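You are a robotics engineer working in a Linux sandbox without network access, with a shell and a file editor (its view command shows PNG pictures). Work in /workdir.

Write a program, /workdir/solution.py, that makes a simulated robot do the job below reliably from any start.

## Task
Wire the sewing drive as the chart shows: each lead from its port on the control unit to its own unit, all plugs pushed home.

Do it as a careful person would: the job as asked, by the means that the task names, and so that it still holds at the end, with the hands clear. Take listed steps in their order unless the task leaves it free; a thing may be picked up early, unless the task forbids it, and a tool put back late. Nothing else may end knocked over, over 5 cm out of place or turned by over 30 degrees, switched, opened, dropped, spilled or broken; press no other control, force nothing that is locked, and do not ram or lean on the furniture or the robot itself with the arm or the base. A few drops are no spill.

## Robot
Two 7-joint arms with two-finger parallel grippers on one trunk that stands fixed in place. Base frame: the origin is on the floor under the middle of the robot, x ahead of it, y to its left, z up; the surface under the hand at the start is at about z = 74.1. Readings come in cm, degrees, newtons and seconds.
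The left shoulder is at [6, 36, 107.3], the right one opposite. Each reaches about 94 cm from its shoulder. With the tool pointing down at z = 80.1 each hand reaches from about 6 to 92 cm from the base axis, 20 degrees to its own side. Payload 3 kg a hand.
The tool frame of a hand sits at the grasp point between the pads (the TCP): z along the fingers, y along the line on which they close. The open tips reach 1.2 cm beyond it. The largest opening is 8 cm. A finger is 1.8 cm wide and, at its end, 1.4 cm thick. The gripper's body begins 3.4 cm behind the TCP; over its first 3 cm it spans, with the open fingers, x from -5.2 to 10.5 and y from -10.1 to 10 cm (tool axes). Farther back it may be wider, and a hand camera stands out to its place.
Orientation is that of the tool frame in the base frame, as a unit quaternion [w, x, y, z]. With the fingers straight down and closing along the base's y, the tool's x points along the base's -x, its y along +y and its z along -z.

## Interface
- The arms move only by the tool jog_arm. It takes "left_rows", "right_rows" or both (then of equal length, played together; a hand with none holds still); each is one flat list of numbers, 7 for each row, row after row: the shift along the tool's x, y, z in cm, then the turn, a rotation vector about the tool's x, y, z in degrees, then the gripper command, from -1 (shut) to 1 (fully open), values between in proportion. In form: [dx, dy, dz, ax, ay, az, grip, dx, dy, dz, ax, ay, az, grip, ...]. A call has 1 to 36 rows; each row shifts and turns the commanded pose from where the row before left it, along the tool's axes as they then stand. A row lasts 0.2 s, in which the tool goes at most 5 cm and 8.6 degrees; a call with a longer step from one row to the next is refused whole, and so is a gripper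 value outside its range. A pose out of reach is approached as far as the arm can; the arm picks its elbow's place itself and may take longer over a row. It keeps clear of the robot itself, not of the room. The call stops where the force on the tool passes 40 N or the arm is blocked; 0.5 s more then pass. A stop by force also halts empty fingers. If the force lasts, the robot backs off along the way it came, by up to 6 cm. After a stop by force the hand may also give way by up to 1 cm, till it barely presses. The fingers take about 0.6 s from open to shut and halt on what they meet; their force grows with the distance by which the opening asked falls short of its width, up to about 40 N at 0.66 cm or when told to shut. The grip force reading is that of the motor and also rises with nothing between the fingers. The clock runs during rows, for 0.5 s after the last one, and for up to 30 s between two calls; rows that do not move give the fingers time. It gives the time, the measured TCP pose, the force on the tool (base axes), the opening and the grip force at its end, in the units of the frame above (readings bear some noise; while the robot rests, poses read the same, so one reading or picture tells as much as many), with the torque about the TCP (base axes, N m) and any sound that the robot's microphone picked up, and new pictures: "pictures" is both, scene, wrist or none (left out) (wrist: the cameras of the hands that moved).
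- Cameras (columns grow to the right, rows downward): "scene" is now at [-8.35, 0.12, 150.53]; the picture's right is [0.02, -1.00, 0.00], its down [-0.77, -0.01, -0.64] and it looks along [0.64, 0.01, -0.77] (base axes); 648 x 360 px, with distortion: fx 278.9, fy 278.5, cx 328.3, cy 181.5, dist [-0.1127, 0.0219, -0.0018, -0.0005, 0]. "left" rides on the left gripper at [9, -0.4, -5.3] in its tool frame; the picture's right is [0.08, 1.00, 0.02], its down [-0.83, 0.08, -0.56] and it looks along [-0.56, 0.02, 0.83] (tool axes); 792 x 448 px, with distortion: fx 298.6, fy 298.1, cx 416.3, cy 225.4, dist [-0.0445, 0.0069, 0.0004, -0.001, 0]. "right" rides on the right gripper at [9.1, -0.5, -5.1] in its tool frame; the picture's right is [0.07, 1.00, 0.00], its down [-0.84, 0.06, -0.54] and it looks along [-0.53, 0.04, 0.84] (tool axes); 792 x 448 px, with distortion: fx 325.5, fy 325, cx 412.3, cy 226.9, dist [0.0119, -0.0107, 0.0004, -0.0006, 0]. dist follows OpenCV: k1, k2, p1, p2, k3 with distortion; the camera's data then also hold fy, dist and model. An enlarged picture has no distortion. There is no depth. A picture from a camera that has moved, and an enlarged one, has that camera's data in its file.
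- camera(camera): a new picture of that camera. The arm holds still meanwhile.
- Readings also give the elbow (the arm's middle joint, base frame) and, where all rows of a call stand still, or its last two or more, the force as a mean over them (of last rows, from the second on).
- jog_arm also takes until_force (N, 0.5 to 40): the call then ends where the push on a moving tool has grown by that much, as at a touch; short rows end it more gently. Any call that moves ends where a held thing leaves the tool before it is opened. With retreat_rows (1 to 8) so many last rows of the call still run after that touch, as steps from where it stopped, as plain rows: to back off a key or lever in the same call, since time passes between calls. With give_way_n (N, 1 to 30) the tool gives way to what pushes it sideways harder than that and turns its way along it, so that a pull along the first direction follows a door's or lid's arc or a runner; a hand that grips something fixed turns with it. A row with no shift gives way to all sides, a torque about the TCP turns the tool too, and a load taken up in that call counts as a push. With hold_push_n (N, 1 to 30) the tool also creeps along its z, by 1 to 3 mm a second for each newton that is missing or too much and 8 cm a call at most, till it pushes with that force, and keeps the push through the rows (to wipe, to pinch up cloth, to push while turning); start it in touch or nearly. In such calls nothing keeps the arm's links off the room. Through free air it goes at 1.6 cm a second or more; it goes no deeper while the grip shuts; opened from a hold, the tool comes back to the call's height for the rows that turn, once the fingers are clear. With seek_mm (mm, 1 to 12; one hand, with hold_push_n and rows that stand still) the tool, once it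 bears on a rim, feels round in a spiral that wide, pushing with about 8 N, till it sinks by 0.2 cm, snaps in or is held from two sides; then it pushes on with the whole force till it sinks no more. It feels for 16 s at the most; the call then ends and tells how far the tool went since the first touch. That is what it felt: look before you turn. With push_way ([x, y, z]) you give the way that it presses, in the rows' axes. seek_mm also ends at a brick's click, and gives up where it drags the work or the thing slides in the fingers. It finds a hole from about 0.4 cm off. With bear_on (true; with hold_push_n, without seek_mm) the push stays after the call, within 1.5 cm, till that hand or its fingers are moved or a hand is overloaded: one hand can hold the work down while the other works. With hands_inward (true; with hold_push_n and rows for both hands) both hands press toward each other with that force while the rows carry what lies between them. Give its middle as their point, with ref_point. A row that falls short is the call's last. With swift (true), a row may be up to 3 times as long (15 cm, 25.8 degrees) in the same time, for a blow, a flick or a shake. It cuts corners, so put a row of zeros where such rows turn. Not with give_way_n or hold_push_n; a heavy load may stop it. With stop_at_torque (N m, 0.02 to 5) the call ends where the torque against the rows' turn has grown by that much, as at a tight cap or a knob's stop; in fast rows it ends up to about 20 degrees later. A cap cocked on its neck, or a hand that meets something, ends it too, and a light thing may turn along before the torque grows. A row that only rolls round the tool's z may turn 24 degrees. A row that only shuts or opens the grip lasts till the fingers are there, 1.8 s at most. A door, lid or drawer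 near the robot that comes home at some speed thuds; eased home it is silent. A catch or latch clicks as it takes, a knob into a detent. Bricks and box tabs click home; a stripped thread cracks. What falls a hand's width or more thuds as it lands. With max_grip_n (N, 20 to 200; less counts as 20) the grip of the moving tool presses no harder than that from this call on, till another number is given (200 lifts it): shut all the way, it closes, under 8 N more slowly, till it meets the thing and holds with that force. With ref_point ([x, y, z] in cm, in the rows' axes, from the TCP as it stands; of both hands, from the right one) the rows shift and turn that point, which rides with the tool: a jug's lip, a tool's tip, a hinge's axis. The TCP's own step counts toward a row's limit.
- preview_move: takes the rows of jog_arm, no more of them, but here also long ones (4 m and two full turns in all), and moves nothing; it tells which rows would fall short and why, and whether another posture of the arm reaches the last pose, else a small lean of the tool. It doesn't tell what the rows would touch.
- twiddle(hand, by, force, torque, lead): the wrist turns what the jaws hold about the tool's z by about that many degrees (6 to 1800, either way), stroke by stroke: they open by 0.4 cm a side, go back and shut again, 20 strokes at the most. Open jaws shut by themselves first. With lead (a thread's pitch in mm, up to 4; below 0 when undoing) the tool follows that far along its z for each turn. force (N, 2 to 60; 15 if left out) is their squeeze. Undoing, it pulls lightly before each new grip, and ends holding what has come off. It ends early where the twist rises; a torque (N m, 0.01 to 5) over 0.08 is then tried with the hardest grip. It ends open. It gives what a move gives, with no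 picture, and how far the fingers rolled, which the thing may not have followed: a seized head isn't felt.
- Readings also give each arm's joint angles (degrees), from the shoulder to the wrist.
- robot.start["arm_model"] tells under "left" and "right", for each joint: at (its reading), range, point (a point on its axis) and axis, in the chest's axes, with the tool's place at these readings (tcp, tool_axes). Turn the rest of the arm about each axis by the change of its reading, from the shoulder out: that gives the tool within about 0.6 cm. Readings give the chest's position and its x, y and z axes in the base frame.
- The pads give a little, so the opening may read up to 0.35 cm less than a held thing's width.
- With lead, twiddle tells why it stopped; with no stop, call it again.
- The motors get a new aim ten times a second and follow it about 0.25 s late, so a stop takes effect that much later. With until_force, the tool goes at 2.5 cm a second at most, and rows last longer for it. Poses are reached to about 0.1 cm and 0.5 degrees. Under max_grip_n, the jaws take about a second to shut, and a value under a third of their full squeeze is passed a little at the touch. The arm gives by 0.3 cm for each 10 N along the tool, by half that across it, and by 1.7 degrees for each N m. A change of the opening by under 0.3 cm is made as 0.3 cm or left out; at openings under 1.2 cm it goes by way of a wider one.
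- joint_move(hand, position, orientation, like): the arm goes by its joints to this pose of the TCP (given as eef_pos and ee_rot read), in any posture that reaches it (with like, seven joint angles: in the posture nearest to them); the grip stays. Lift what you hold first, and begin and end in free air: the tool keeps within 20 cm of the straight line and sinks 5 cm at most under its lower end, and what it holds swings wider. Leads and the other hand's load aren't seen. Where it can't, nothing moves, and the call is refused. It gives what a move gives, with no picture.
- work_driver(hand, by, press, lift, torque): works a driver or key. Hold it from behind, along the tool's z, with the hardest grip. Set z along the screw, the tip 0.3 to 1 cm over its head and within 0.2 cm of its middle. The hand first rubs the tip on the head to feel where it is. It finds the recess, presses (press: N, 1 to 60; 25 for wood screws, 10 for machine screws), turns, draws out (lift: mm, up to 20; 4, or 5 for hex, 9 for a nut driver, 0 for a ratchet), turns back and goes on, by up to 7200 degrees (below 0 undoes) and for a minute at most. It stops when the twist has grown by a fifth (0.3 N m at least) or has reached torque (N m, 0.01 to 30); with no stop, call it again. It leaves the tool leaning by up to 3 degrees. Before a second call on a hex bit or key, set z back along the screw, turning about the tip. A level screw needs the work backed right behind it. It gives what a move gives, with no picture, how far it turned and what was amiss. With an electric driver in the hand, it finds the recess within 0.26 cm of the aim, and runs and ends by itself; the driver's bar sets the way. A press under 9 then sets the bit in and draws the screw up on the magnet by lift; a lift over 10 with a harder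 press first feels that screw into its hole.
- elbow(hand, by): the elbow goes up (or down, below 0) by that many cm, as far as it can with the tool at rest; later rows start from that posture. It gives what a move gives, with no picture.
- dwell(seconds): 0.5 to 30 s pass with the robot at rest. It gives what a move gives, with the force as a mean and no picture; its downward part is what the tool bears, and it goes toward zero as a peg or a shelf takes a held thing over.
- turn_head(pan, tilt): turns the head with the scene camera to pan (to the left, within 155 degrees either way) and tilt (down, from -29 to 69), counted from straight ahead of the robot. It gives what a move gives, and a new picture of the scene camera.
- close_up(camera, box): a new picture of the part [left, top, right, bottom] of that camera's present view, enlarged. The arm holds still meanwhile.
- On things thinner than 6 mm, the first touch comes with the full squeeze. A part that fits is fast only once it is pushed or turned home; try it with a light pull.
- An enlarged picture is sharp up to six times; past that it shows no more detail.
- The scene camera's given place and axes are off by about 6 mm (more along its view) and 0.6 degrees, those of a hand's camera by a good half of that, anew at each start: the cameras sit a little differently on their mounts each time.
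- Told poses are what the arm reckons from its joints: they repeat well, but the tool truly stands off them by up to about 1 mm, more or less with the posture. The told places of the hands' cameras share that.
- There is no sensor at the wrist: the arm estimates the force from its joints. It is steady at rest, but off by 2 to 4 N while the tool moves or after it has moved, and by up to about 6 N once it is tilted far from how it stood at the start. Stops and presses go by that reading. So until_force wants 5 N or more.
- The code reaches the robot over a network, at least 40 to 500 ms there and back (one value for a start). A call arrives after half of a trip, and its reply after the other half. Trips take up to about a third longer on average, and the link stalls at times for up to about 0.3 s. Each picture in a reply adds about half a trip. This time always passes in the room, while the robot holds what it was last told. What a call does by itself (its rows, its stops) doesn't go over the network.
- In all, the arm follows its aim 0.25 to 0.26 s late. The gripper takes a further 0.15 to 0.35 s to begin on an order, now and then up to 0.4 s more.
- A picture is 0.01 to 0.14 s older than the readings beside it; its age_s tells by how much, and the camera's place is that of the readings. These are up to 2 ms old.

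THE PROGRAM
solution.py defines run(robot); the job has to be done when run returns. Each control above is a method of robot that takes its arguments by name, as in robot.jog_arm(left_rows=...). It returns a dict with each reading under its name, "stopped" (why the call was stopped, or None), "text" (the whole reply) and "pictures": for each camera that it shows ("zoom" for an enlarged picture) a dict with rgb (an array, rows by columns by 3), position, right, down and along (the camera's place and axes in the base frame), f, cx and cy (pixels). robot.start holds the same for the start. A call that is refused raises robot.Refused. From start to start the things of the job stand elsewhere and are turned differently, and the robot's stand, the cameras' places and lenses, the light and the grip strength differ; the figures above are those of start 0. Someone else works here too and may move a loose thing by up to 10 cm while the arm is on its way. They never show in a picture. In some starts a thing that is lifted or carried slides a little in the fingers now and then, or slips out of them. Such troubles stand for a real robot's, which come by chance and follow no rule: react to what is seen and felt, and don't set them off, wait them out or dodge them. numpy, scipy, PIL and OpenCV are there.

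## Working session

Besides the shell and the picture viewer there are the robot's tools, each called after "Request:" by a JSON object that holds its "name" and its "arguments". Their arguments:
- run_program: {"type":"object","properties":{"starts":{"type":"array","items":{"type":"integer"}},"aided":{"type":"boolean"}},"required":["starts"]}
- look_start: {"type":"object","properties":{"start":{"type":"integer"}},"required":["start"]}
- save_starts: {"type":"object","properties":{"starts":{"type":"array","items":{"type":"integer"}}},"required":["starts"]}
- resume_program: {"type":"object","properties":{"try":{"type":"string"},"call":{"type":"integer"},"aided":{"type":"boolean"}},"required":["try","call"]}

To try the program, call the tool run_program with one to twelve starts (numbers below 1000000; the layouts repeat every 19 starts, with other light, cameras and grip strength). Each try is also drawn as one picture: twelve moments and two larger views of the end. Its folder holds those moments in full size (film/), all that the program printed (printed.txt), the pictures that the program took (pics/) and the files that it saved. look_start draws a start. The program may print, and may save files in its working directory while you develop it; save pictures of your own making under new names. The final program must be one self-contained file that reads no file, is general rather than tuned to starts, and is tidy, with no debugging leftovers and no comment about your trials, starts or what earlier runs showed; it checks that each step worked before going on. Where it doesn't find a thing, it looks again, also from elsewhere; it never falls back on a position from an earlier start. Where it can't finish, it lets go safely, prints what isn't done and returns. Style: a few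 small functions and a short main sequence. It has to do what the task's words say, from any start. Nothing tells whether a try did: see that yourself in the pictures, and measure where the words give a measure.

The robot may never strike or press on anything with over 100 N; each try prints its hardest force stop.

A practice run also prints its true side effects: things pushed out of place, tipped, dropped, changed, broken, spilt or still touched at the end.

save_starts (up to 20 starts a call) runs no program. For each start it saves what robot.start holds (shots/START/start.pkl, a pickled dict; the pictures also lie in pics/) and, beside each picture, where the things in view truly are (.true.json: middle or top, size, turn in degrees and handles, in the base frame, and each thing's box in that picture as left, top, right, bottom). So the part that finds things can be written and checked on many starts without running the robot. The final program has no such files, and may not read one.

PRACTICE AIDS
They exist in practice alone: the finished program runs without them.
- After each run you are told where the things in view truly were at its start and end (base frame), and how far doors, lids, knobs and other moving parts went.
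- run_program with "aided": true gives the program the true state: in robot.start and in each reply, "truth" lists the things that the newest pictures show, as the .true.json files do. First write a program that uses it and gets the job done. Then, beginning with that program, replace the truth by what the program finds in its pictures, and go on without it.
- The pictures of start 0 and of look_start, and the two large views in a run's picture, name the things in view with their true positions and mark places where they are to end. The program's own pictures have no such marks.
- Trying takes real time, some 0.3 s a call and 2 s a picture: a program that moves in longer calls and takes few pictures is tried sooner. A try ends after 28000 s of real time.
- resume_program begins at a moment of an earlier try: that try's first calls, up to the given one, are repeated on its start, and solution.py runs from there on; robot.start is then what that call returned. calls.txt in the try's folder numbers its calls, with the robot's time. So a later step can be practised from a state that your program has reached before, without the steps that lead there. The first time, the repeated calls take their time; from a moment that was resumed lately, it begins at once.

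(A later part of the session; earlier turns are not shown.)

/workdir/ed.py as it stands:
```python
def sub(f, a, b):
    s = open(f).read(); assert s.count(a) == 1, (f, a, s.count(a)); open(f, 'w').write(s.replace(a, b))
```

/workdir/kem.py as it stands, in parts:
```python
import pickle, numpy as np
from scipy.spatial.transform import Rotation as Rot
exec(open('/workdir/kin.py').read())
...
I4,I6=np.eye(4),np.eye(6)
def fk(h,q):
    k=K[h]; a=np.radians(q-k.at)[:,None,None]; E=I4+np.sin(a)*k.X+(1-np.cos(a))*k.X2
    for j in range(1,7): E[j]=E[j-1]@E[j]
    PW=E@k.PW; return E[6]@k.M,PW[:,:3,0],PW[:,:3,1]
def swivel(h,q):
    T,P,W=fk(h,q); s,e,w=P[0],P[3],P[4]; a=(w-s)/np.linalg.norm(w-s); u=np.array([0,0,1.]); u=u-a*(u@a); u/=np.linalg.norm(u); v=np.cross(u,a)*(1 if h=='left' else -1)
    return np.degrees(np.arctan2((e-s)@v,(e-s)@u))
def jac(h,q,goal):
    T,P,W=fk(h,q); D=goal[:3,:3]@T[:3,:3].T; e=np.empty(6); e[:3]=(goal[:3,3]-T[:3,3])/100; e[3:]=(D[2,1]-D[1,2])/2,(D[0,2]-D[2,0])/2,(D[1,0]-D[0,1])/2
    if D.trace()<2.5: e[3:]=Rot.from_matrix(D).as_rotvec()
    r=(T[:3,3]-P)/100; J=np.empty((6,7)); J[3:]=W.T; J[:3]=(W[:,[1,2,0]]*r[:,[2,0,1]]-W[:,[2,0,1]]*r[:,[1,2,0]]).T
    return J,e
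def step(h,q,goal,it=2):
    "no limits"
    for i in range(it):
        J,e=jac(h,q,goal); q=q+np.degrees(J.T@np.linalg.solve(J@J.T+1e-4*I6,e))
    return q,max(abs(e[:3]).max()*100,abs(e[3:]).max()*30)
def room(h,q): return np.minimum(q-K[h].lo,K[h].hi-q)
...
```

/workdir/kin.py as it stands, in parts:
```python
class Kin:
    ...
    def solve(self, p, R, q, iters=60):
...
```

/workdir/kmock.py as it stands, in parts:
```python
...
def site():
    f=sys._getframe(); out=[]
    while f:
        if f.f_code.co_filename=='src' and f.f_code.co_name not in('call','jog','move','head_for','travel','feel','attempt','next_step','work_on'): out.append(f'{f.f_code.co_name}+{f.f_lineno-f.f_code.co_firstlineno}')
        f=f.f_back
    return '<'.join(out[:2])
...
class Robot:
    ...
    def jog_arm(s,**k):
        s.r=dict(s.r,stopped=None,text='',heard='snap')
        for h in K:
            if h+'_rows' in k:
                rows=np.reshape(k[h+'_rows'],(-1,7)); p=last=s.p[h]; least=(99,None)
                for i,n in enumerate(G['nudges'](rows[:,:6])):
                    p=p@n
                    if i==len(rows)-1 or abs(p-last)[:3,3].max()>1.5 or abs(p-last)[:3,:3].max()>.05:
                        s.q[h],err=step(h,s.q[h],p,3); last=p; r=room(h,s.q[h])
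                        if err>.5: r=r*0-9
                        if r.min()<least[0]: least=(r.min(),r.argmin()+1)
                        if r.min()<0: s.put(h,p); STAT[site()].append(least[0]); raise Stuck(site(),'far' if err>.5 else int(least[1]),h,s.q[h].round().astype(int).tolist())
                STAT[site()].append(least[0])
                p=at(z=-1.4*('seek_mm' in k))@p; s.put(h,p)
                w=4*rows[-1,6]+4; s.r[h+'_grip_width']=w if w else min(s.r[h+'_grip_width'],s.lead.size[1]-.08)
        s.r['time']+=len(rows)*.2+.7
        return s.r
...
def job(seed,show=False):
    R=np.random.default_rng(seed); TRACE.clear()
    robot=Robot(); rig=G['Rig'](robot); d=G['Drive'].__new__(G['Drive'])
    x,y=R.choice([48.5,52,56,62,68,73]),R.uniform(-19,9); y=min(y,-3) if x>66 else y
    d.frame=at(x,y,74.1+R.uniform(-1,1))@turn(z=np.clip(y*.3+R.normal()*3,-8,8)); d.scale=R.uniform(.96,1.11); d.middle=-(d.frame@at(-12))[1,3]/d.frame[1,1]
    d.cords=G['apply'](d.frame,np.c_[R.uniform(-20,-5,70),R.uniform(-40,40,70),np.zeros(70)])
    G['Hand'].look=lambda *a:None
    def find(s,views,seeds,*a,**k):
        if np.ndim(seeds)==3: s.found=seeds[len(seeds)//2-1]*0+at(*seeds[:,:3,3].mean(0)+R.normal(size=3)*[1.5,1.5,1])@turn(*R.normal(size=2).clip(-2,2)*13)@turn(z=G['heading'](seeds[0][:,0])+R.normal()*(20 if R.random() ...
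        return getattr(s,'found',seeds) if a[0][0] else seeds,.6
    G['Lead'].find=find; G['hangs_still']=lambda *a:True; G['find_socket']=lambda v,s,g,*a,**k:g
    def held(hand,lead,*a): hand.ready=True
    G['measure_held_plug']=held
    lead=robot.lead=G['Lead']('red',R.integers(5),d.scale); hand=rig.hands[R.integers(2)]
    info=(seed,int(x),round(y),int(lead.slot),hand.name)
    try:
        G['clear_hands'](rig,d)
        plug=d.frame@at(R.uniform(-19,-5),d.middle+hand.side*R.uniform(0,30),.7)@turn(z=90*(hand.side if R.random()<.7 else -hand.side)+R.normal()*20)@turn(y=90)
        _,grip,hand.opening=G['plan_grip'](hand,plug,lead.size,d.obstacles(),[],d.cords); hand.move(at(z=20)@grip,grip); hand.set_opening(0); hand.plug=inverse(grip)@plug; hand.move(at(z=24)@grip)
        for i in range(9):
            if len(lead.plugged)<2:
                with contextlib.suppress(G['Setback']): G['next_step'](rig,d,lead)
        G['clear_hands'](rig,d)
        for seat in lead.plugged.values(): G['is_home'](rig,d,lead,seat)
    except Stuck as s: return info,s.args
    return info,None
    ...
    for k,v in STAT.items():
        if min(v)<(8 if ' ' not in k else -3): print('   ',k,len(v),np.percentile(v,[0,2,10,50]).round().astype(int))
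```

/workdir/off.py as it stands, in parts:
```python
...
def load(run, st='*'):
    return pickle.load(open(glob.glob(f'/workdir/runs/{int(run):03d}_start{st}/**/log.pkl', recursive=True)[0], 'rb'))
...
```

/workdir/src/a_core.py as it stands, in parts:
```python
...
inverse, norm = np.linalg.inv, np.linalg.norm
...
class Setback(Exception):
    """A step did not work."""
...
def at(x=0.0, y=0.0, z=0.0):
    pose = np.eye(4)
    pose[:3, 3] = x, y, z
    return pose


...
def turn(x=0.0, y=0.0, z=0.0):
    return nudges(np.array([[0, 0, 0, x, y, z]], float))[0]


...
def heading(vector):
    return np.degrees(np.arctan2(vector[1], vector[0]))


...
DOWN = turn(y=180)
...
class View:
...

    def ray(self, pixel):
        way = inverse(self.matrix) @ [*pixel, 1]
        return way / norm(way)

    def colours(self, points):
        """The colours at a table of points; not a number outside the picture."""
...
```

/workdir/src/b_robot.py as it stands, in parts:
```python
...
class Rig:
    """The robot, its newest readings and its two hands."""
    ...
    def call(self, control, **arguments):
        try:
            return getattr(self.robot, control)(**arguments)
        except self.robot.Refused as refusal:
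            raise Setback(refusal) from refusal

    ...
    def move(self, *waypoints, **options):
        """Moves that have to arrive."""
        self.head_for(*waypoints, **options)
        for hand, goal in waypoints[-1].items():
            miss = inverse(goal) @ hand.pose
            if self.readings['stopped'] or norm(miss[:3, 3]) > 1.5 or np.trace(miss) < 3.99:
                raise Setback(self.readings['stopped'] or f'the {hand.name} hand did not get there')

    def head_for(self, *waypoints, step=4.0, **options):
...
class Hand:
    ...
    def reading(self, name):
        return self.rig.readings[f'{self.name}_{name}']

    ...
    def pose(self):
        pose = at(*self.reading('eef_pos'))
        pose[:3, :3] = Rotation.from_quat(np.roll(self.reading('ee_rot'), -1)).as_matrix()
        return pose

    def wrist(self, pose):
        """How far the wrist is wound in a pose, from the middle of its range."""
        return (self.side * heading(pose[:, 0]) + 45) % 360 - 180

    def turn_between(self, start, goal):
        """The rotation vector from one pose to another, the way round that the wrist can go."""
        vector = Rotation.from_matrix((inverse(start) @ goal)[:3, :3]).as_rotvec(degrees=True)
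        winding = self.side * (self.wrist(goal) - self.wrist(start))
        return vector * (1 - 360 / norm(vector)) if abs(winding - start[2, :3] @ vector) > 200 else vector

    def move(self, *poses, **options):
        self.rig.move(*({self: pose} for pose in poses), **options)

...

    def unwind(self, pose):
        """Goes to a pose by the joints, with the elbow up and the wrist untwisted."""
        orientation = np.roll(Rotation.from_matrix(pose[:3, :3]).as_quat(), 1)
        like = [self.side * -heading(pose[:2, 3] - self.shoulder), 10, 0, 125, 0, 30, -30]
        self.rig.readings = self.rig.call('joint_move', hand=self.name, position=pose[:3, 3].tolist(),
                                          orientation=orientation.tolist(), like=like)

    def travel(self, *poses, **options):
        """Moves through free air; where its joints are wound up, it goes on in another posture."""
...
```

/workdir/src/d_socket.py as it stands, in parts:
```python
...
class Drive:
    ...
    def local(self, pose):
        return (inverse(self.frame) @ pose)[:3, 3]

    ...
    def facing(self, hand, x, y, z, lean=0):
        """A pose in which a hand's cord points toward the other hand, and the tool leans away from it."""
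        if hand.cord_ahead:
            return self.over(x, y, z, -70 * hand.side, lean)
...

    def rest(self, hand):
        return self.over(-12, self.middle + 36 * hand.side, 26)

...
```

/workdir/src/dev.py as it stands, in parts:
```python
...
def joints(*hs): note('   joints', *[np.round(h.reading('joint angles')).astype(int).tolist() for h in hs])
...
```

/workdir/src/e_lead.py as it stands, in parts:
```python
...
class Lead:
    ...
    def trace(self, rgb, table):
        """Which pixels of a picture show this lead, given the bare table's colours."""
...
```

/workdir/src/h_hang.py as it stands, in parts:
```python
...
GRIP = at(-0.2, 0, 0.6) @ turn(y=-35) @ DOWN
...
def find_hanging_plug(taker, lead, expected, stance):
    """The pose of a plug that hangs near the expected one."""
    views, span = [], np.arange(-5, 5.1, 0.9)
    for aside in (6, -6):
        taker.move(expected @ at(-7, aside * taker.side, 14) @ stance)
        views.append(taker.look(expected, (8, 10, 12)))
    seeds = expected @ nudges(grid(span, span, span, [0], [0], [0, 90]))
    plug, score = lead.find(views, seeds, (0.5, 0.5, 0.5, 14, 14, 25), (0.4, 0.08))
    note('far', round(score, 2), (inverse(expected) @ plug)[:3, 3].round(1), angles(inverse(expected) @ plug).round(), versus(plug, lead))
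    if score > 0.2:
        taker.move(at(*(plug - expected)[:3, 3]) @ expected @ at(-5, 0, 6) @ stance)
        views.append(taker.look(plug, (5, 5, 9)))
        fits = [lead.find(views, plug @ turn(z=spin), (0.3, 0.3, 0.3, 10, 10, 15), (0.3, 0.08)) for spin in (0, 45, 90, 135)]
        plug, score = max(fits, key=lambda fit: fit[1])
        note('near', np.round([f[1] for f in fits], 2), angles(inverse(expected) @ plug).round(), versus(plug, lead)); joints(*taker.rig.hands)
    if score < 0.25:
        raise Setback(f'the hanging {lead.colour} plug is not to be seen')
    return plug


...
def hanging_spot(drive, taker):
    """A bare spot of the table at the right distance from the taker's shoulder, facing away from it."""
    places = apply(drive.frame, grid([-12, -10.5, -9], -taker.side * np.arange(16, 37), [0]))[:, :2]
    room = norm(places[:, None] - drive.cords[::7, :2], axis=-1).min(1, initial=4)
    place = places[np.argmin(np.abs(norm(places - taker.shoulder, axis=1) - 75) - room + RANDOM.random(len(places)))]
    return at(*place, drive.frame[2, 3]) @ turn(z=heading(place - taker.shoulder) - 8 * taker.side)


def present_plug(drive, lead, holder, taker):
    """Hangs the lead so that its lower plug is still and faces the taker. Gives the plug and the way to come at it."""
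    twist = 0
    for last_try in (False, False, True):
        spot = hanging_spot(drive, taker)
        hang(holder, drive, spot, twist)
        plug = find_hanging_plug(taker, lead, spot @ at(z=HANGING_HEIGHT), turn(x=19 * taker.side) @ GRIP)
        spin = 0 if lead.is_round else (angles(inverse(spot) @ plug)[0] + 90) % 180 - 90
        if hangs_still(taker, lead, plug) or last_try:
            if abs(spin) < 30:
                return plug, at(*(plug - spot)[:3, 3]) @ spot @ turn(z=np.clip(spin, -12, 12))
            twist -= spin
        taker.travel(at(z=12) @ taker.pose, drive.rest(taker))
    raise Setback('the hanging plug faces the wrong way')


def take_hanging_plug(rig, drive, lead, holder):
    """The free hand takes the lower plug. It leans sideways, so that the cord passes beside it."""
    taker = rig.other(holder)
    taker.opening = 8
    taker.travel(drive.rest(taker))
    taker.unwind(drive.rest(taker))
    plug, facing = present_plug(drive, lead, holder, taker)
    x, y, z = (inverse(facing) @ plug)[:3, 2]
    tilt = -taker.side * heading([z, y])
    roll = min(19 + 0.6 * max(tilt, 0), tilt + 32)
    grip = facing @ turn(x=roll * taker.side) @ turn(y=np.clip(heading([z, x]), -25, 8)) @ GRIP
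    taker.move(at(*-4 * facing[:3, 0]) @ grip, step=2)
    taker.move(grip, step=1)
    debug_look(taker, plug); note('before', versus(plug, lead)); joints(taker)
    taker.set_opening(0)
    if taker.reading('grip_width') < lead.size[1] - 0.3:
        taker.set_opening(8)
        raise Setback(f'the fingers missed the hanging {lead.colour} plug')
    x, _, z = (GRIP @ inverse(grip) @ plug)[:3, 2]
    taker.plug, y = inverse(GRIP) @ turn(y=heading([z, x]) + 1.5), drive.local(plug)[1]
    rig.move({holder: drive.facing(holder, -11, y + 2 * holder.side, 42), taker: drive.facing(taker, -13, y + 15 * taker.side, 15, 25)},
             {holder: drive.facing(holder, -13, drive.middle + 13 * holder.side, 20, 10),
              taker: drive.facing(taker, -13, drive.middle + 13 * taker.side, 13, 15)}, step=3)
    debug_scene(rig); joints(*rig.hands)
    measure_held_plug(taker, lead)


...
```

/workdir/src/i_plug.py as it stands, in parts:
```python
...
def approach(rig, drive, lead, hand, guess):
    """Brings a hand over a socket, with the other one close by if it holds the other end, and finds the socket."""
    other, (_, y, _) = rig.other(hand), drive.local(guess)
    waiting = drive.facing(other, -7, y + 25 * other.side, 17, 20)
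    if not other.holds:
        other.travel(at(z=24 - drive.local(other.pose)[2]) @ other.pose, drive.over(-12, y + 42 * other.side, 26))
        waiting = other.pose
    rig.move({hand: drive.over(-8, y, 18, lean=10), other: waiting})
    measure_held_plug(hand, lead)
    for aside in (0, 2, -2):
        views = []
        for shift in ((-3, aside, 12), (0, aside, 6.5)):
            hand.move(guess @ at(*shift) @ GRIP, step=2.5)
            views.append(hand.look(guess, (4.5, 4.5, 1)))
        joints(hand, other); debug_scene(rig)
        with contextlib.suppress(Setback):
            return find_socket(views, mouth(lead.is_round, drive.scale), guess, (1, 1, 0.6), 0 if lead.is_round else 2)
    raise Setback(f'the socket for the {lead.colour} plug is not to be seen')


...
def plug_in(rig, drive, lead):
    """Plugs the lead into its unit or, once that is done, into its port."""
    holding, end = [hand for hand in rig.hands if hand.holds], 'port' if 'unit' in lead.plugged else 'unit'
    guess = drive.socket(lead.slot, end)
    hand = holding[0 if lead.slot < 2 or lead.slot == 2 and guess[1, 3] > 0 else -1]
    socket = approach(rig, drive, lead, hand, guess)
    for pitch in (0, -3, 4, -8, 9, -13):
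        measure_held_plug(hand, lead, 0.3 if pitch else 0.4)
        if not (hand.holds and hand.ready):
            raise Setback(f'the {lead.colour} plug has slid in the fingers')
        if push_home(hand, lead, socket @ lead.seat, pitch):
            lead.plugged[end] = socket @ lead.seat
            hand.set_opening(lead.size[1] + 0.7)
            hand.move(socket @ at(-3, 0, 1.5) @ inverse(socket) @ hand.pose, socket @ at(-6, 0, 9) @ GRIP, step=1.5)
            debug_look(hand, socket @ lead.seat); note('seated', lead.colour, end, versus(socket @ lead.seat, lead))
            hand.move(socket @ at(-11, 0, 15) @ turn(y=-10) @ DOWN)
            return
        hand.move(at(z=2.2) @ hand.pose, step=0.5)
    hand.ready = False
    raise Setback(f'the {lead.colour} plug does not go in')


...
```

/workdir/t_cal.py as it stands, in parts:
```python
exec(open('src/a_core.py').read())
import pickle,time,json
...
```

```bash
cd /workdir && cp -r src src_ctx5 && python3 - <<'E'
from ed import sub
sub('src/a_core.py',"from scipy.spatial.transform import Rotation","from scipy.optimize import least_squares\nfrom scipy.spatial.transform import Rotation")
sub('src/a_core.py','''    def ray(self, pixel):
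        way = inverse(self.matrix) @ [*pixel, 1]
        return way / norm(way)

''','')
sub('src/b_robot.py','''    def unwind(self, pose):
        """Goes to a pose by the joints, with the elbow up and the wrist untwisted."""
        orientation = np.roll(Rotation.from_matrix(pose[:3, :3]).as_quat(), 1)
        like = [self.side * -heading(pose[:2, 3] - self.shoulder), 10, 0, 125, 0, 30, -30]
        self.rig.readings = self.rig.call('joint_move', hand=self.name, position=pose[:3, 3].tolist(),
                                          orientation=orientation.tolist(), like=like)
''','''    def posture(self, pose):
        """Joint angles that reach a pose with the arm little twisted and no joint near its end."""
        model = self.rig.robot.start['arm_model'][self.name]
        pivots, ranges = np.add(model['point'], self.rig.robot.start['chest position']), np.array(model['range'])

        def faults(joints):
            tool = np.eye(4)
            for pivot, axis, change in zip(pivots, np.array(model['axis']), joints - model['at']):
                tool = tool @ at(*pivot) @ turn(*axis * change) @ at(*-pivot)
            miss = (tool @ self.first_pose - pose) * (30, 30, 30, 1)
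            return np.r_[miss.ravel(), joints[[2, 4]] / 150, (2 * (joints - ranges.mean(1)) / np.ptp(ranges, axis=1)) ** 12]
        inward = -self.side * heading(pose[:2, 3] - self.shoulder)
        return least_squares(faults, [inward, 20, 0, 110, 0, 20, self.wrist(pose) + inward - 45], ftol=1e-3).x

    def unwind(self, pose):
        """Goes to a pose by the joints, into an easy posture."""
        orientation = np.roll(Rotation.from_matrix(pose[:3, :3]).as_quat(), 1)
        self.rig.readings = self.rig.call('joint_move', hand=self.name, position=pose[:3, 3].tolist(),
                                          orientation=orientation.tolist(), like=self.posture(pose).tolist())
''')
E
cat > t_k.py <<'E'
from kem import *
import time,glob
G={}; exec(''.join(open(f).read() for f in sorted(glob.glob('/workdir/src/[a-y]_*.py'))),G); globals().update({k:G[k] for k in('at','turn','Drive','inverse','GRIP','DOWN','Rig','heading')})
class R: start=pickle.load(open('/workdir/shots/0/start.pkl','rb'))
h=Rig(R).hands[1]
def show(n,p):
    t=time.time(); q=h.posture(p); print(n,q.round().astype(int).tolist(),round(swivel(h.name,q)),round(abs(fk(h.name,q)[0]-p).max(),2),round(time.time()-t,2))
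for x in (49,56,66,78):
  for y in (10,-10,-25,-45):
    show(f'ins {x} {y}',at(x,y,88)@GRIP)
for x in (37,48,60):
  y=-36+np.sqrt(75**2-(x-6)**2)
  for pitch in(0,-20): show(f'grab {x} {pitch}',at(x,y,83)@turn(z=heading([x-6,y+36])+8)@turn(x=-19)@turn(y=pitch)@GRIP)
E
python3 t_k.py
```

```text
ins 49 10 [99, 36, -51, 125, -13, 11, 72] -27 0.01 0.02
ins 49 -10 [103, 26, -61, 153, 19, -11, 31] -23 0.02 0.02
ins 49 -25 [54, 9, -29, 164, 25, -26, 1] -5 0.02 0.01
ins 49 -45 [-45, 8, 24, 165, -21, -27, -1] 3 0.04 0.01
ins 56 10 [84, 38, -42, 115, -15, 13, 68] -24 0.02 0.01
ins 56 -10 [84, 28, -50, 142, 11, -8, 32] -22 0.01 0.01
ins 56 -25 [43, 15, -23, 153, 19, -21, 3] -6 0.01 0.01
ins 56 -45 [-35, 14, 19, 154, -16, -21, -2] 5 0.01 0.01
ins 66 10 [64, 45, -30, 97, -15, 17, 60] -20 0.02 0.01
ins 66 -10 [61, 33, -36, 125, 0, -3, 34] -19 0.01 0.01
ins 66 -25 [33, 24, -20, 135, 7, -12, 10] -8 0.01 0.01
ins 66 -45 [-27, 24, 17, 136, -6, -13, -7] 7 0.01 0.01
ins 78 10 [46, 60, -18, 65, -13, 29, 50] -16 0.02 0.01
ins 78 -10 [38, 43, -21, 99, -7, 8, 34] -14 0.01 0.01
ins 78 -25 [20, 37, -12, 110, -2, 0, 14] -7 0.01 0.01
ins 78 -45 [-17, 36, 10, 110, 1, -1, -12] 6 0.02 0.01
grab 37 0 [88, 49, -24, 103, 1, -5, -3] -18 0.01 0.01
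grab 37 -20 [80, 54, -17, 104, 1, -33, -7] -14 0.16 0.02
grab 48 0 [78, 49, -24, 103, 1, -5, -3] -18 0.01 0.01
grab 48 -20 [70, 54, -17, 104, 1, -33, -7] -14 0.15 0.01
grab 60 0 [66, 49, -24, 103, 1, -5, -3] -18 0.01 0.01
grab 60 -20 [58, 54, -17, 104, 1, -33, -7] -14 0.14 0.01
```

```bash
cd /workdir && python3 - <<'E'
from ed import sub
sub('src/h_hang.py',"        taker.move(expected @ at(-7, aside * taker.side, 14) @ stance)","        taker.unwind(expected @ at(-7, aside * taker.side, 14) @ stance)")
sub('src/h_hang.py',"    taker.move(at(*-4 * facing[:3, 0]) @ grip, step=2)","    taker.unwind(at(*-4 * facing[:3, 0]) @ grip)")
sub('src/h_hang.py',"-25, 8)) @ GRIP","-15, 8)) @ GRIP")
sub('src/h_hang.py','''15 * taker.side, 15, 25)},
             {holder''','''15 * taker.side, 15, 25)})
    taker.unwind(taker.pose)
    rig.move({holder''')
sub('src/i_plug.py',"            hand.move(guess @ at(*shift) @ GRIP, step=2.5)","            hand.unwind(guess @ at(*shift) @ GRIP)")
sub('src/i_plug.py',"            hand.move(socket @ at(-11, 0, 15) @ turn(y=-10) @ DOWN)","            hand.unwind(socket @ at(-11, 0, 15) @ turn(y=-10) @ DOWN)")
E
time python3 kmock.py 100
```

```text
stuck 49 of 100
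11 unwind+3<approach+12 noway (1, 56, 8, 2, 'left') ('right', [23, 21, 25, 119, -27, 38, 68]) x: [48, 52, 56, 56, 56, 62]
9 unwind+3<take_hanging_plug+11 noik (6, 56, -9, 2, 'left') ('left', [48, 47, 12, 116, 0, -33, -35]) x: [48, 52, 56, 56, 56, 62, 62, 68, 68]
7 push_home+4<plug_in+10 6 (28, 62, 6, 4, 'left') ('right', [31, 45, -17, 128, 10, -39, 14]) x: [48, 48, 52, 56, 56, 62, 62]
5 set_down+13 7 (30, 48, -7, 1, 'left') ('left', [13, 19, 16, 155, -41, 8, 124]) x: [48, 48, 48, 48, 52]
3  far (11, 48, -5, 0, 'right') ('right', [33, 19, 18, 148, 77, -6, -77]) x: [48, 48, 48]
2 hang+10<present_plug+5 far (0, 73, -11, 3, 'left') ('left', [17, 43, 15, 23, -12, 115, 51]) x: [73, 73]
2 plug_in+13 6 (9, 56, -11, 4, 'left') ('right', [-12, 32, 5, 145, -3, -33, -4]) x: [48, 56]
2 approach+7<plug_in+5 4 (14, 48, -9, 4, 'right') ('right', [-3, -25, 39, 174, 52, 19, -44]) x: [48, 48]
2 present_plug+12<take_hanging_plug+6 far (23, 48, -1, 3, 'left') ('right', [128, -17, -77, 141, -63, 28, 53]) x: [48, 52]
2 set_opening+2<plug_in+12 6 (64, 62, -4, 4, 'left') ('right', [3, 43, -1, 128, 1, -34, 1]) x: [48, 62]
1 take_hanging_plug+20 far (26, 73, -12, 2, 'right') ('left', [56, 65, -9, 60, -6, 27, -4]) x: [73]
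1  1 (49, 48, -2, 1, 'right') ('right', [167, -43, -131, 136, -77, 32, -18]) x: [48]
1 hang+11<present_plug+5 4 (72, 73, -19, 4, 'right') ('left', [20, 62, 17, 0, -17, 118, -117]) x: [73]
1  4 (94, 48, 3, 1, 'left') ('left', [39, -33, -3, 175, -3, 39, -61]) x: [48]
    clear_hands+3 302 [ 0  4 11 36]
    dev unwind+3<clear_hands+5 302 [-4 -1  0  0]
     197 [-9 -1  7 34]
    set_opening+2 97 [ 0  9 18 42]
    take_hanging_plug+4 175 [ 3  4 10 31]
    hang+10<present_plug+5 203 [-9  9 15 35]
    hang+11<present_plug+5 200 [-6 19 29 49]
    dev unwind+3<find_hanging_plug+4 398 [-15 -13 -10  -3]
    present_plug+12<take_hanging_plug+6 29 [-9 -9  9 29]
    dev unwind+3<take_hanging_plug+11 161 [-6 -2 -1  0]
    take_hanging_plug+12 161 [ 3  4  9 26]
    set_opening+2<take_hanging_plug+14 161 [ 5  6 11 29]
    take_hanging_plug+20 321 [-9 11 18 37]
    take_hanging_plug+22 320 [ 6  9 13 36]
    set_down+12 85 [ 7  8 12 31]
    set_down+13 85 [-5 -1 12 29]
    set_opening+2<set_down+15 80 [ 3  8 15 31]
    set_down+16 80 [ 6  9 12 31]
    approach+7<plug_in+5 272 [ 0  8 18 41]
    dev unwind+3<approach+12 257 [-13  -8  -4   0]
    sink unwind+3<approach+12 257 [-13  -6  -3   0]
    push_home+4<plug_in+10 241 [-8 -1  7 31]
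    push_home+6<plug_in+10 116 [ 0  2  8 31]
    set_opening+2<plug_in+12 116 [-1  0  7 30]
    plug_in+13 114 [-1  1  8 29]
    dev unwind+3<plug_in+15 112 [-6 -5 -3 -1]
    sink unwind+3<plug_in+15 112 [-5 -3 -2  0]
    approach+5<plug_in+5 61 [ 5  8 20 41]
real	1m6.136s
user	1m5.815s
sys	0m0.411s
```

```bash
cd /workdir && cat > t_tilt.py <<'E'
import re,glob,sys,numpy as np
from scipy.spatial.transform import Rotation as R
out={}
for f in glob.glob(f'runs/{int(sys.argv[1]):03d}_start*/notes.txt'):
    L=open(f).read().split('\n'); n={}; h=0
    for i,l in enumerate(L):
        if 'LEAD' in l: c=l.split()[-1]
        if ' far ' in l and 'SETBACK' not in l: h+=1
        if ' near [' in l:
            a=np.array(re.findall(r'\[(.*?)\]',l)[1].split(),float); z=R.from_euler('ZXY',a,degrees=True).as_matrix()[:,2]
            q=[eval(x) for x in re.findall(r'\[.*?\]',L[i+1])]; side=-1 if q[1][5]<q[0][5] else 1
        if ' before ' in l:
            n[c]=n.get(c,0)+1; out.setdefault(min(n[c],3),[]).append((round(np.degrees(np.arctan2(z[0],z[2]))),round(-side*np.degrees(np.arctan2(z[1],z[2]))),h)); h=0
for k,v in sorted(out.items()):
    v=np.array(v); print(k,'pitch',sorted(v[:,0].tolist())); print('  tilt',sorted(v[:,1].tolist())); print('  hangs',np.bincount(v[:,2]))
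E
python3 t_tilt.py 26; grep -h swing runs/026*/notes.txt | awk '{print $3}' | sort -n | tr '\n' ' '
```

```text
1 pitch [-9, -7, -7, -6, -5, -5, -5, -4, -4, -4, -4, -4, -4, -4, -4, -4, -4, -4, -3, -3, -3, -3, -3, -2, -2, -2, -1, -1, -1, 1, 1]
  tilt [-16, -12, -8, -7, -3, -2, -2, -2, -1, -1, -1, -1, -1, 0, 0, 0, 0, 0, 1, 1, 2, 2, 2, 2, 3, 7, 7, 8, 8, 12, 16]
  hangs [ 0 27  1  1  1  0  1]
2 pitch [-52, -20, -19, -18, -17, -16, -16, -16, -16, -15, -15, -15, -15, -15, -15, -15, -14, -14, -14, -14, -14, -13, -13, -13, -13, -13, -12, -12, -12, -4, -3]
  tilt [-11, -8, -6, -5, -5, -3, -2, -2, -1, -1, 0, 0, 0, 0, 0, 0, 0, 0, 0, 0, 1, 1, 1, 2, 2, 3, 4, 6, 10, 12, 22]
  hangs [ 0 17 14]
3 pitch [-37, -35, -35, -29, -26, -15, -15, -10, -7]
  tilt [-12, -7, -6, -3, 1, 1, 5, 27, 41]
  hangs [0 6 3]
0 0 0 0 0 0 0 0 0 0 0 0 0 0 0 0 0 0 0 0 0 0 0 0 0 0 0 0 0 0 0 0 0 0 0 0 0 0 0 0 0 0 0 0 0 0 0 0 0 0 0 0 0 0 0 0 0 0 0 0 0 0 0 0 0 0 0 0 0 0 0 0 0 0 0 0 0 0 0 0 0 0 0 0 0 0 0 0 0 0 0 0 0 0 0 
```

```bash
cd /workdir && cat > t_spin.py <<'E'
import re,glob,sys,numpy as np
from scipy.spatial.transform import Rotation as R
for f in sorted(glob.glob(f'runs/{int(sys.argv[1]):03d}_start*/notes.txt')):
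    L=open(f).read().split('\n'); print(f[8:-10],end=' ')
    for i,l in enumerate(L):
        if 'LEAD' in l: print('\n  ',l.split()[-1],end=' ')
        if 'picked' in l: print('w',l.split()[-1],end=' ')
        if ' near [' in l:
            a=np.array(re.findall(r'\[(.*?)\]',l)[1].split(),float); z=R.from_euler('ZXY',a,degrees=True).as_matrix()[:,2]
            q=[eval(x) for x in re.findall(r'\[.*?\]',L[i+1])]; side=-1 if q[1][5]<q[0][5] else 1
            print(f"{'RL'[side>0]}(s{side*((a[0]+90)%180-90):.0f} p{np.degrees(np.arctan2(z[0],z[2])):.0f} t{-side*np.degrees(np.arctan2(z[1],z[2])):.0f} j{q[side>0][6]})",end='')
        if ' before ' in l: print(' |',end=' ')
    print()
E
python3 t_spin.py 26 | grep -E "\(" | cut -c1-170
```

```text
   yellow w 1.65 R(s-1 p-4 t2 j67) | L(s57 p-10 t13 j-81)L(s-2 p-15 t0 j-27) | 
   green w 0.24 L(s16 p-7 t-7 j-113) | R(s30 p-26 t-2 j-82)R(s3 p-20 t-11 j-54) | 
   red w 1.22 L(s-57 p-5 t8 j63) | R(s48 p-18 t1 j-83) | 
   white w 1.18 L(s-39 p1 t-1 j62) | R(s-42 p-13 t-0 j-82) | 
   blue w 1.66 R(s-63 p8 t15 j-113)R(s86 p-19 t-0 j4)R(s-84 p1 t16 j-91)R(s-62 p9 t16 j-112)R(s88 p-19 t0 j8)R(s-7 p-1 t16 j-87) | L(s-62 p-9 t-23 j-80)L(s-4 p-52 t-0 j38
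   yellow w 1.7 R(s-10 p-7 t8 j66) | L(s56 p-6 t14 j-70)L(s-1 p-16 t4 j-18) | 
   green w 1.68 L(s3 p-4 t-1 j-105) | R(s-22 p-13 t-5 j-74) | 
   blue w 1.86 R(s81 p0 t-14 j64)R(s89 p-17 t-0 j-18)R(s6 p-3 t-16 j59) | L(s65 p-6 t12 j-62)L(s-3 p-15 t0 j-4) | 
   yellow w 1.86 R(s6 p-4 t-1 j65) | L(s-5 p-14 t-0 j-62) | 
   green w 1.86 L(s-3 p-4 t-3 j-102) | R(s61 p-1 t2 j-64)R(s-0 p-4 t0 j-9) | R(s54 p-8 t2 j-62)R(s1 p-7 t-3 j-14) | 
   red w 1.35 L(s-54 p-3 t12 j64) | R(s52 p-12 t-6 j-64) | 
   white w 1.35 L(s-44 p-1 t2 j40) | R(s45 p-13 t0 j-64) | 
   yellow w 0.28 R(s-19 p-5 t2 j70) | L(s53 p-9 t18 j-74)L(s2 p-19 t6 j-24) | 
   green w 1.68 L(s-9 p-3 t2 j-116) | R(s47 p-10 t8 j-80)R(s-2 p-14 t-0 j-35) | 
   blue w 1.68 R(s6 p-9 t-12 j65) | L(s3 p-13 t2 j-74) | 
   white w 1.23 L(s56 p-2 t-0 j57) | R(s53 p-59 t2 j-84)R(s-49 p-15 t1 j-84) | 
   red w 1.23 L(s-52 p-1 t-0 j59) | R(s38 p-14 t2 j-82) | 
   yellow w 1.75 R(s2 p-6 t0 j67) | L(s-11 p-15 t-2 j-73) | 
   yellow w 1.36 L(s3 p-15 t1 j-110) | L(s3 p-15 t1 j-111) | R(s25 p-35 t5 j-78) | R(s-37 p-37 t6 j-77)R(s3 p-29 t27 j-112) | 
   yellow w 1.78 R(s17 p-3 t-2 j65) | L(s66 p-14 t7 j-66)L(s1 p-12 t-8 j-5) | 
   green w 1.78 R(s-57 p5 t-7 j71)R(s-0 p-4 t-8 j25) | L(s41 p2 t27 j-66)L(s-6 p-16 t22 j-30) | 
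   green w 1.4 R(s-6 p-35 t-12 j-98) | L(s72 p-16 t24 j-65)L(s1 p-26 t-7 j1) | R(s-6 p-37 t-6 j-60) | 
   blue w 1.82 R(s1 p-4 t0 j64) | L(s-6 p-15 t3 j-67) | 
   red w 1.33 L(s-46 p-2 t-2 j66) | R(s32 p-12 t1 j-58) | 
   white w 1.33 L(s-51 p-2 t0 j65) | R(s26 p-3 t12 j-62) | 
   yellow w 1.72 R(s7 p-4 t-1 j67) | L(s-3 p-14 t0 j-73) | 
   green w 0.45 R(s1 p-4 t-1 j68) | L(s58 p-10 t10 j-73)L(s-4 p-14 t0 j-20) | 
   blue w 1.74 R(s11 p-4 t1 j60) | L(s-12 p-16 t-1 j-73) | 
   yellow w 1.61 R(s8 p-3 t-2 j66) | L(s-6 p-15 t-2 j-87) | 
   green w 1.61 L(s-6 p-4 t7 j-122) | R(s46 p-14 t6 j-104)R(s-3 p-15 t-5 j-69) | 
   blue w 1.6 L(s-6 p-4 t1 j-126) | R(s51 p-10 t11 j-102)R(s-3 p-16 t-1 j-63) | 
   red w 1.18 L(s-48 p1 t7 j57) | R(s42 p-13 t-3 j-105) | 
   white w 0.45 L(s8 p-5 t3 j56) | R(s-87 p-17 t10 j-102) | L(s35 p-10 t41 j-138) | 
```

```bash
cd /workdir && cat > t_k.py <<'E'
from kem import *
import re,glob
D=[]
for f in sorted(glob.glob('runs/02[56]_start*/notes.txt')):
    L=open(f).read().split('\n')
    for i,l in enumerate(L):
        if ' near [' in l: qn=[eval(a) for a in re.findall(r'\[.*?\]',L[i+1])]
        if ' before ' in l:
            q=eval(L[i+1].split('joints')[1]); j=int(qn[1][5]<qn[0][5]); D.append((('left','right')[j],np.array(qn[j],float),np.array(q,float)))
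def step2(h,q,goal,m,g,lam):
    k=K[h]
    for i in range(3):
        J,e=jac(h,q,goal); ease=np.radians(np.clip(k.lo+m-q,0,None)-np.clip(q-k.hi+m,0,None))*g*(i==0)
        q=q+np.degrees(ease+J.T@np.linalg.solve(J@J.T+lam*I6,e-J@ease))
    return q
def line(h,q,goal,n,*a):
    T=fk(h,q)[0]; r=Rot.from_matrix(T[:3,:3].T@goal[:3,:3]).as_rotvec()
    for i in range(1,n+1):
        G=np.eye(4); G[:3,3]=T[:3,3]+(goal-T)[:3,3]*i/n; G[:3,:3]=T[:3,:3]@Rot.from_rotvec(r*min(1,2*i/n)).as_matrix(); q=step2(h,q,G,*a)
    return q
for m,g in((0,0),(15,.5),(20,.5),(25,.3),(30,.3),(40,.1),(40,.3)):
    E=np.array([line(h,a,fk(h,b)[0],10,m,g,1e-4)-b for h,a,b in D]); print(m,g,np.percentile(abs(E).max(1),[50,80,90,97]).round(1))
    if m==0:
        for i in np.argsort(-abs(E).max(1))[:14:2]: print('   ',D[i][1],D[i][2],(D[i][2]+E[i]).round())
E
python3 t_k.py
```

```text
0 0 [ 2.7 14.2 19.7 27.1]
    [ 22.  36.  21. 105. -88.  17.  58.] [  -9.   81.   62.   86. -159.   13.   68.] [   2.   66.   49.   84. -179.    9.  108.]
    [ 47.  47.   2.  87. -48.  12.  26.] [ 60.  72. -22.  70. -23. -24.  20.] [ 67.  78. -42.  64. -36. -27.  52.]
    [ 41.  37.  24. 104. -86.  20.  56.] [  17.   71.   56.   90. -160.   23.   83.] [  32.   57.   38.   87. -168.   18.  112.]
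    [ 17.  33.  26. 108. -87.  19.  58.] [  -9.   75.   59.   87. -154.    8.   77.] [  -3.   67.   52.   84. -170.    5.  104.]
    [ 45.  28.  10. 111. -82.  13.  59.] [  16.   55.   46.  100. -153.   28.  105.] [  37.   45.   23.   97. -158.   21.  129.]
    [ 22.  37.  27. 105. -92.  19.  60.] [   1.   71.   56.   92. -158.   26.   92.] [  14.   59.   40.   90. -163.   21.  115.]
    [ 35.  32.  17. 107. -81.  14.  52.] [   6.   73.   56.   82. -153.    2.   79.] [  10.   69.   53.   80. -168.   -0.  100.]
15 0.5 [ 2.2  7.7  9.8 15. ]
20 0.5 [ 1.3  5.4  6.9 10.4]
25 0.3 [ 1.4  5.2  6.4 10.9]
30 0.3 [1.1 3.  3.6 7.1]
40 0.1 [ 1.6  6.2  8.  14.1]
40 0.3 [2.5 5.1 6.2 9.1]
```

```bash
cd /workdir && python3 - <<'E'
from ed import sub
sub('kem.py','''    "no limits"
    for i in range(it):
        J,e=jac(h,q,goal); q=q+np.degrees(J.T@np.linalg.solve(J@J.T+1e-4*I6,e))
    return q,max(abs(e[:3]).max()*100,abs(e[3:]).max()*30)''','''    k=K[h]
    for i in range(14):
        J,e=jac(h,q,goal); err=max(abs(e[:3]).max()*100,abs(e[3:]).max()*30)
        if i and err<.1: break
        ease=np.radians(np.maximum(k.lo+30-q,0)-np.maximum(q-k.hi+30,0))*.3*(i==0)
        d=np.degrees(ease+J.T@np.linalg.solve(J@J.T+2e-4*I6,e-J@ease)); q=np.minimum(np.maximum(q+d/max(1,abs(d).max()/12),k.lo),k.hi)
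    return q,err''')
sub('kmock.py',"'/workdir/src/[a-y]_*.py'","'/workdir/'+os.environ.get('SRC','src')+'/[a-y]_*.py'")
sub('kmock.py',"                        if err>.5: r=r*0-9\n","                        if err>.5: r=r-9\n")
sub('kmock.py',"if r.min()<0: s.put","if err>.5: s.put")
sub('kmock.py',"'far' if err>.5 else int(least[1])","int(least[1])")
sub('kmock.py',"[48.5,52,56,62,68,73]","[49,52,56,61,66,70.5]")
sub('kmock.py',"at(*seeds[:,:3,3].mean(0)+R.normal(size=3)*[1.5,1.5,1])@turn(*R.normal(size=2).clip(-2,2)*13)@turn(z=G['heading'](seeds[0][:,0])+R.normal()*(20 if R.random()<.7 else 50))",
 "at(*seeds[:,:3,3].mean(0)+R.normal(size=3)*[1.5,1.5,1])@turn(z=G['heading'](seeds[0][:,0]))@turn(R.normal()*8,R.choice([-3,-15,-15,-28])+R.normal()*3)@turn(z=R.normal()*(15 if R.random()<.6 else 50))")
sub('kmock.py',"('call','jog',","('call','unwind','jog',")
sub('kmock.py',"        if min(v)<(8 if ' ' not in k else -3)","        if np.percentile(v,2)<(6 if ' ' not in k else -2)")
sub('kmock.py',"hand.move(at(z=20)@grip,grip)","hand.move(at(*plug[:3,3])@turn(z=G['heading'](-grip[:,0]))@at(z=24)@G['DOWN'],at(z=7)@grip,grip)")
E
(SRC=src_ctx5 python3 kmock.py 150 > /tmp/a.txt &  python3 kmock.py 150 > /tmp/b.txt; wait); cat /tmp/a.txt /tmp/b.txt
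```

```text
stuck 125 of 150
34 take_hanging_plug+11 5 (1, 56, 8, 2, 'left') ('left', [7, 62, 51, 105, -164, 29, 102]) x: [49, 49, 56, 56, 61, 70]
34 take_hanging_plug+20 6 (2, 70, -11, 1, 'left') ('right', [45, 45, -25, 84, -125, -33, 108]) x: [61, 66, 66, 70, 70, 70]
19 clear_hands+5 noway (9, 56, -11, 4, 'left') ('right', [-126, 41, 127, 153, -37, 60, 30]) x: [49, 52, 56, 56, 61, 61, 61]
9 approach+12<plug_in+5 7 (11, 49, -5, 0, 'right') ('left', [-148, -7, 154, 138, -119, 0, 119]) x: [49, 49, 49, 49, 49, 49, 52, 52, 52]
8 take_hanging_plug+11 6 (0, 70, -11, 3, 'left') ('right', [76, 56, -53, 114, -40, -33, 41]) x: [49, 49, 66, 66, 66, 66, 70, 70]
5 approach+12<plug_in+5 3 (42, 49, -7, 3, 'right') ('right', [-159, -6, 164, 141, -125, 2, 119]) x: [49, 49, 49, 56, 61]
4 push_home+4<plug_in+10 7 (49, 49, -2, 1, 'right') ('right', [6, 29, 38, 127, -92, 40, 119]) x: [49, 52, 52, 56]
2  4 (14, 49, -9, 4, 'right') ('right', [29, -36, -9, 174, -8, 40, -76]) x: [49, 49]
2 set_opening+2<plug_in+12 7 (21, 52, -2, 3, 'right') ('left', [22, 35, 24, 116, -89, 37, 119]) x: [52, 61]
2 plug_in+13 7 (54, 52, -4, 1, 'left') ('right', [-12, 39, 51, 129, -110, 43, 119]) x: [52, 56]
2 approach+12<plug_in+5 1 (112, 52, 5, 0, 'left') ('left', [-164, -6, 164, 136, -140, -3, 119]) x: [52, 52]
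1 push_home+4<plug_in+10 6 (37, 49, 0, 3, 'left') ('right', [-105, -51, 121, 142, -38, -33, 77]) x: [49]
1 set_opening+2<plug_in+12 6 (101, 52, -9, 4, 'left') ('right', [-31, 36, 31, 146, 20, -33, -31]) x: [52]
1 take_hanging_plug+20 3 (114, 49, -15, 3, 'left') ('left', [-104, -34, 164, 118, 6, -4, -11]) x: [49]
1 approach+12<plug_in+5 6 (144, 52, -17, 3, 'right') ('right', [-136, -35, 129, 147, -38, -33, 50]) x: [52]
    clear_hands+3 388 [ 1  4  9 26]
    dev clear_hands+5 384 [-25 -18   0   0]
    sink clear_hands+5 384 [-19 -16   0   0]
     298 [-9  5  9 29]
    take_hanging_plug+4 247 [ 1  3  7 24]
    find_hanging_plug+4<present_plug+6 586 [ 1  4 10 39]
    present_plug+12<take_hanging_plug+6 47 [ 0  3  7 19]
    take_hanging_plug+11 246 [-9 -9 -9  9]
    take_hanging_plug+12 204 [ 0  2  4 18]
    set_opening+2<take_hanging_plug+14 204 [ 2  4  7 23]
    take_hanging_plug+20 391 [-9 -9 10 21]
    set_down+12 98 [ 0  2  8 21]
    set_down+13 98 [ 0  0  0 19]
    set_opening+2<set_down+15 98 [ 1  2  2 20]
    approach+12<plug_in+5 235 [-9 -9  3 21]
    push_home+4<plug_in+10 210 [-9 -7  4 14]
    push_home+6<plug_in+10 102 [ 0  0  5 15]
    set_opening+2<plug_in+12 102 [-9 -9  3 13]
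    plug_in+13 99 [-9  0  3 12]
stuck 88 of 150
63 take_hanging_plug+11 noik (0, 70, -11, 3, 'left') ('right', [24, 49, 15, 116, 0, -33, -42]) x: [49, 49, 52, 56, 66, 70]
20 approach+12<plug_in+5 noway (11, 49, -5, 0, 'right') ('right', [28, 7, 21, 136, -20, 32, 68]) x: [49, 49, 52, 56, 61]
2 present_plug+12<take_hanging_plug+6 1 (60, 52, -18, 1, 'right') ('right', [164, 19, -118, 148, 17, 16, -8]) x: [49, 52]
1 approach+7<plug_in+5 4 (14, 49, -9, 4, 'right') ('right', [-9, -28, 40, 174, 51, 22, -40]) x: [49]
1 approach+12<plug_in+5 noik (72, 70, -19, 4, 'right') ('left', [55, 80, -22, 31, -4, 45, 50]) x: [70]
1  4 (94, 49, 3, 1, 'left') ('left', [39, -25, -4, 174, -3, 30, -62]) x: [49]
    clear_hands+3 424 [ 1  5  9 30]
     299 [-9  5  9 29]
    take_hanging_plug+4 263 [ 3  4  8 26]
    dev find_hanging_plug+4<present_plug+6 610 [-15 -13 -11  -3]
    present_plug+12<take_hanging_plug+6 46 [-9 -9  8 25]
    take_hanging_plug+12 196 [ 2  3  3 11]
    set_opening+2<take_hanging_plug+14 196 [ 5  5  6 14]
    set_down+13 112 [ 0  0 13 27]
    set_opening+2<set_down+15 112 [ 2  3 15 27]
    dev approach+12<plug_in+5 303 [-14  -8  -4   0]
    sink approach+12<plug_in+5 303 [-13  -7  -4   0]
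    push_home+4<plug_in+10 282 [ 2  5 12 35]
    push_home+6<plug_in+10 141 [ 2  5 11 36]
    set_opening+2<plug_in+12 141 [ 0  3 10 35]
    plug_in+13 141 [ 0  2  6 31]
    dev plug_in+15 141 [-5 -4 -3 -1]
    sink plug_in+15 141 [-4 -3 -2  0]
```

```bash
cd /workdir && cat runs/026_start{17,5,0}/calls.txt | awk '{if($4=="joint_move") printf "%.1f ", $2-t; t=$2}' | tr ' ' '\n' | sort -n | uniq -c | awk '{printf "%s:%s ", $2,$1}'; echo; python3 - <<'E'
from ed import sub
sub('src/b_robot.py','''    def unwind(self, pose):
        """Goes to a pose by the joints, into an easy posture."""
        orientation = np.roll(Rotation.from_matrix(pose[:3, :3]).as_quat(), 1)
        self.rig.readings = self.rig.call('joint_move', hand=self.name, position=pose[:3, 3].tolist(),
                                          orientation=orientation.tolist(), like=self.posture(pose).tolist())
''','''    def glide(self, goal):
        """Goes straight to a pose in short joint moves, which bring the arm into an easy posture."""
        start, joints = self.pose, np.array(self.reading('joint angles'))
        change = self.posture(goal) - joints
        for part in np.linspace(0, 1, 2 + int(np.abs(change).max() / 35))[1:]:
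            pose = at(*part * (goal - start)[:3, 3]) @ start @ turn(*part * self.turn_between(start, goal))
            orientation = np.roll(Rotation.from_matrix(pose[:3, :3]).as_quat(), 1)
            self.rig.readings = self.rig.call('joint_move', hand=self.name, position=pose[:3, 3].tolist(),
                                              orientation=orientation.tolist(), like=(joints + part * change).tolist())
            self.check_arrival(pose)

    def check_arrival(self, goal):
        miss = inverse(goal) @ self.pose
        if self.rig.readings['stopped'] or norm(miss[:3, 3]) > 1.5 or np.trace(miss) < 3.99:
            raise Setback(self.rig.readings['stopped'] or f'the {self.name} hand did not get there')
''')
sub('src/b_robot.py','''            miss = inverse(goal) @ hand.pose
            if self.readings['stopped'] or norm(miss[:3, 3]) > 1.5 or np.trace(miss) < 3.99:
                raise Setback(self.readings['stopped'] or f'the {hand.name} hand did not get there')
''','''            hand.check_arrival(goal)
''')
import re,glob
for f in glob.glob('src/[a-y]_*.py'):
    s=open(f).read(); open(f,'w').write(s.replace('.unwind','.glide'))
sub('src/h_hang.py',"np.clip(heading([z, x]), -15, 8)","np.clip(0.7 * heading([z, x]), -18, 8)")
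sub('src/h_hang.py',"np.arange(16, 37)","np.arange(16, 53)")
sub('src/h_hang.py',"axis=1) - 75)","axis=1) - 79)")
sub('src/h_hang.py',"        taker.travel(at(z=12) @ taker.pose, drive.rest(taker))","        taker.move(at(z=10) @ taker.pose)\n        taker.glide(drive.rest(taker))")
sub('src/h_hang.py',"    taker.travel(drive.rest(taker))\n","    taker.move(at(z=26 - drive.local(taker.pose)[2]) @ taker.pose)\n")
sub('kmock.py',"'unwind'","'glide'")
E
(python3 kmock.py 150 > /tmp/a.txt &  python3 kmock.py 150 150 > /tmp/b.txt; wait); cat /tmp/a.txt; grep -v "^ " /tmp/b.txt
```

```text
0.7:3 0.8:18 0.9:11 1.0:2 1.1:7 1.2:4 1.3:2 1.4:5 1.5:3 1.6:1 1.7:2 2.1:2 3.5:2 4.6:1 4.7:1 4.8:4 4.9:2 5.0:4 5.1:1 5.2:1 5.4:1 5.6:1 
stuck 29 of 150
16 take_hanging_plug+11 noik (1, 56, 8, 2, 'left') ('left', [60, 56, 1, 104, 0, -33, -28]) x: [49, 49, 56, 56, 66, 70]
4 approach+12<plug_in+5 noway (30, 49, -7, 1, 'left') ('right', [57, 5, -17, 143, -50, 21, 89]) x: [49, 49, 49, 52]
2 approach+7<plug_in+5 4 (14, 49, -9, 4, 'right') ('right', [-5, -27, 35, 174, 46, 20, -37]) x: [49, 49]
2 plug_in+15 noway (60, 52, -18, 1, 'right') ('right', [127, 22, -85, 158, 16, 3, 38]) x: [49, 52]
2 set_opening+2<plug_in+12 6 (74, 52, -4, 4, 'right') ('right', [10, 32, -7, 148, 1, -33, 6]) x: [49, 52]
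1 approach+12<plug_in+5 noik (72, 70, -19, 4, 'right') ('left', [55, 80, -22, 31, -4, 45, 50]) x: [70]
1  4 (94, 49, 3, 1, 'left') ('left', [39, -25, -4, 174, -3, 30, -62]) x: [49]
1 push_home+4<plug_in+10 6 (144, 52, -17, 3, 'right') ('right', [7, 30, -6, 149, 1, -33, 5]) x: [52]
    clear_hands+3 542 [ 1  5  9 27]
     299 [-9  5  9 29]
    dev find_hanging_plug+4<present_plug+6 1191 [-4 -3 -2 -2]
    dev present_plug+13<take_hanging_plug+6 149 [-3 -2 -2 -2]
    take_hanging_plug+12 277 [ 2  3  6 17]
    set_down+13 144 [ 0  0  9 26]
    set_opening+2<set_down+15 144 [ 2  2 11 26]
    dev approach+12<plug_in+5 743 [-11  -4  -1   0]
    sink approach+12<plug_in+5 743 [-10  -3  -1   0]
    set_opening+2<plug_in+12 250 [-9  6 13 34]
    plug_in+13 248 [ 0  3  8 31]
    dev plug_in+15 447 [-8 -4 -1 -1]
    nearer_hand+2<is_home+2 484 [ 6  6  9 29]
stuck 14 of 150
8 take_hanging_plug+11 noik (211, 49, -8, 2, 'right') ('right', [63, 51, 0, 108, 0, -33, -24]) x: [49, 49, 56, 61, 61, 61, 66, 66]
1 push_home+4<plug_in+10 6 (191, 49, 3, 4, 'right') ('right', [35, 31, -21, 151, 3, -33, 18]) x: [49]
1  4 (200, 49, 0, 3, 'left') ('left', [33, -41, -14, 174, -13, 46, -81]) x: [49]
1 approach+12<plug_in+5 noik (215, 70, -18, 4, 'right') ('left', [54, 80, -23, 30, -6, 48, 54]) x: [70]
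1 push_home+4<plug_in+10 2 (240, 70, -19, 3, 'left') ('left', [46, 82, -8, 23, -1, 63, 39]) x: [70]
1 plug_in+15 noway (295, 52, -17, 0, 'right') ('right', [130, 22, -86, 155, 12, 6, 39]) x: [52]
1 set_opening+2<plug_in+12 6 (296, 49, -5, 3, 'left') ('right', [44, 36, -24, 149, 5, -33, 24]) x: [49]
```

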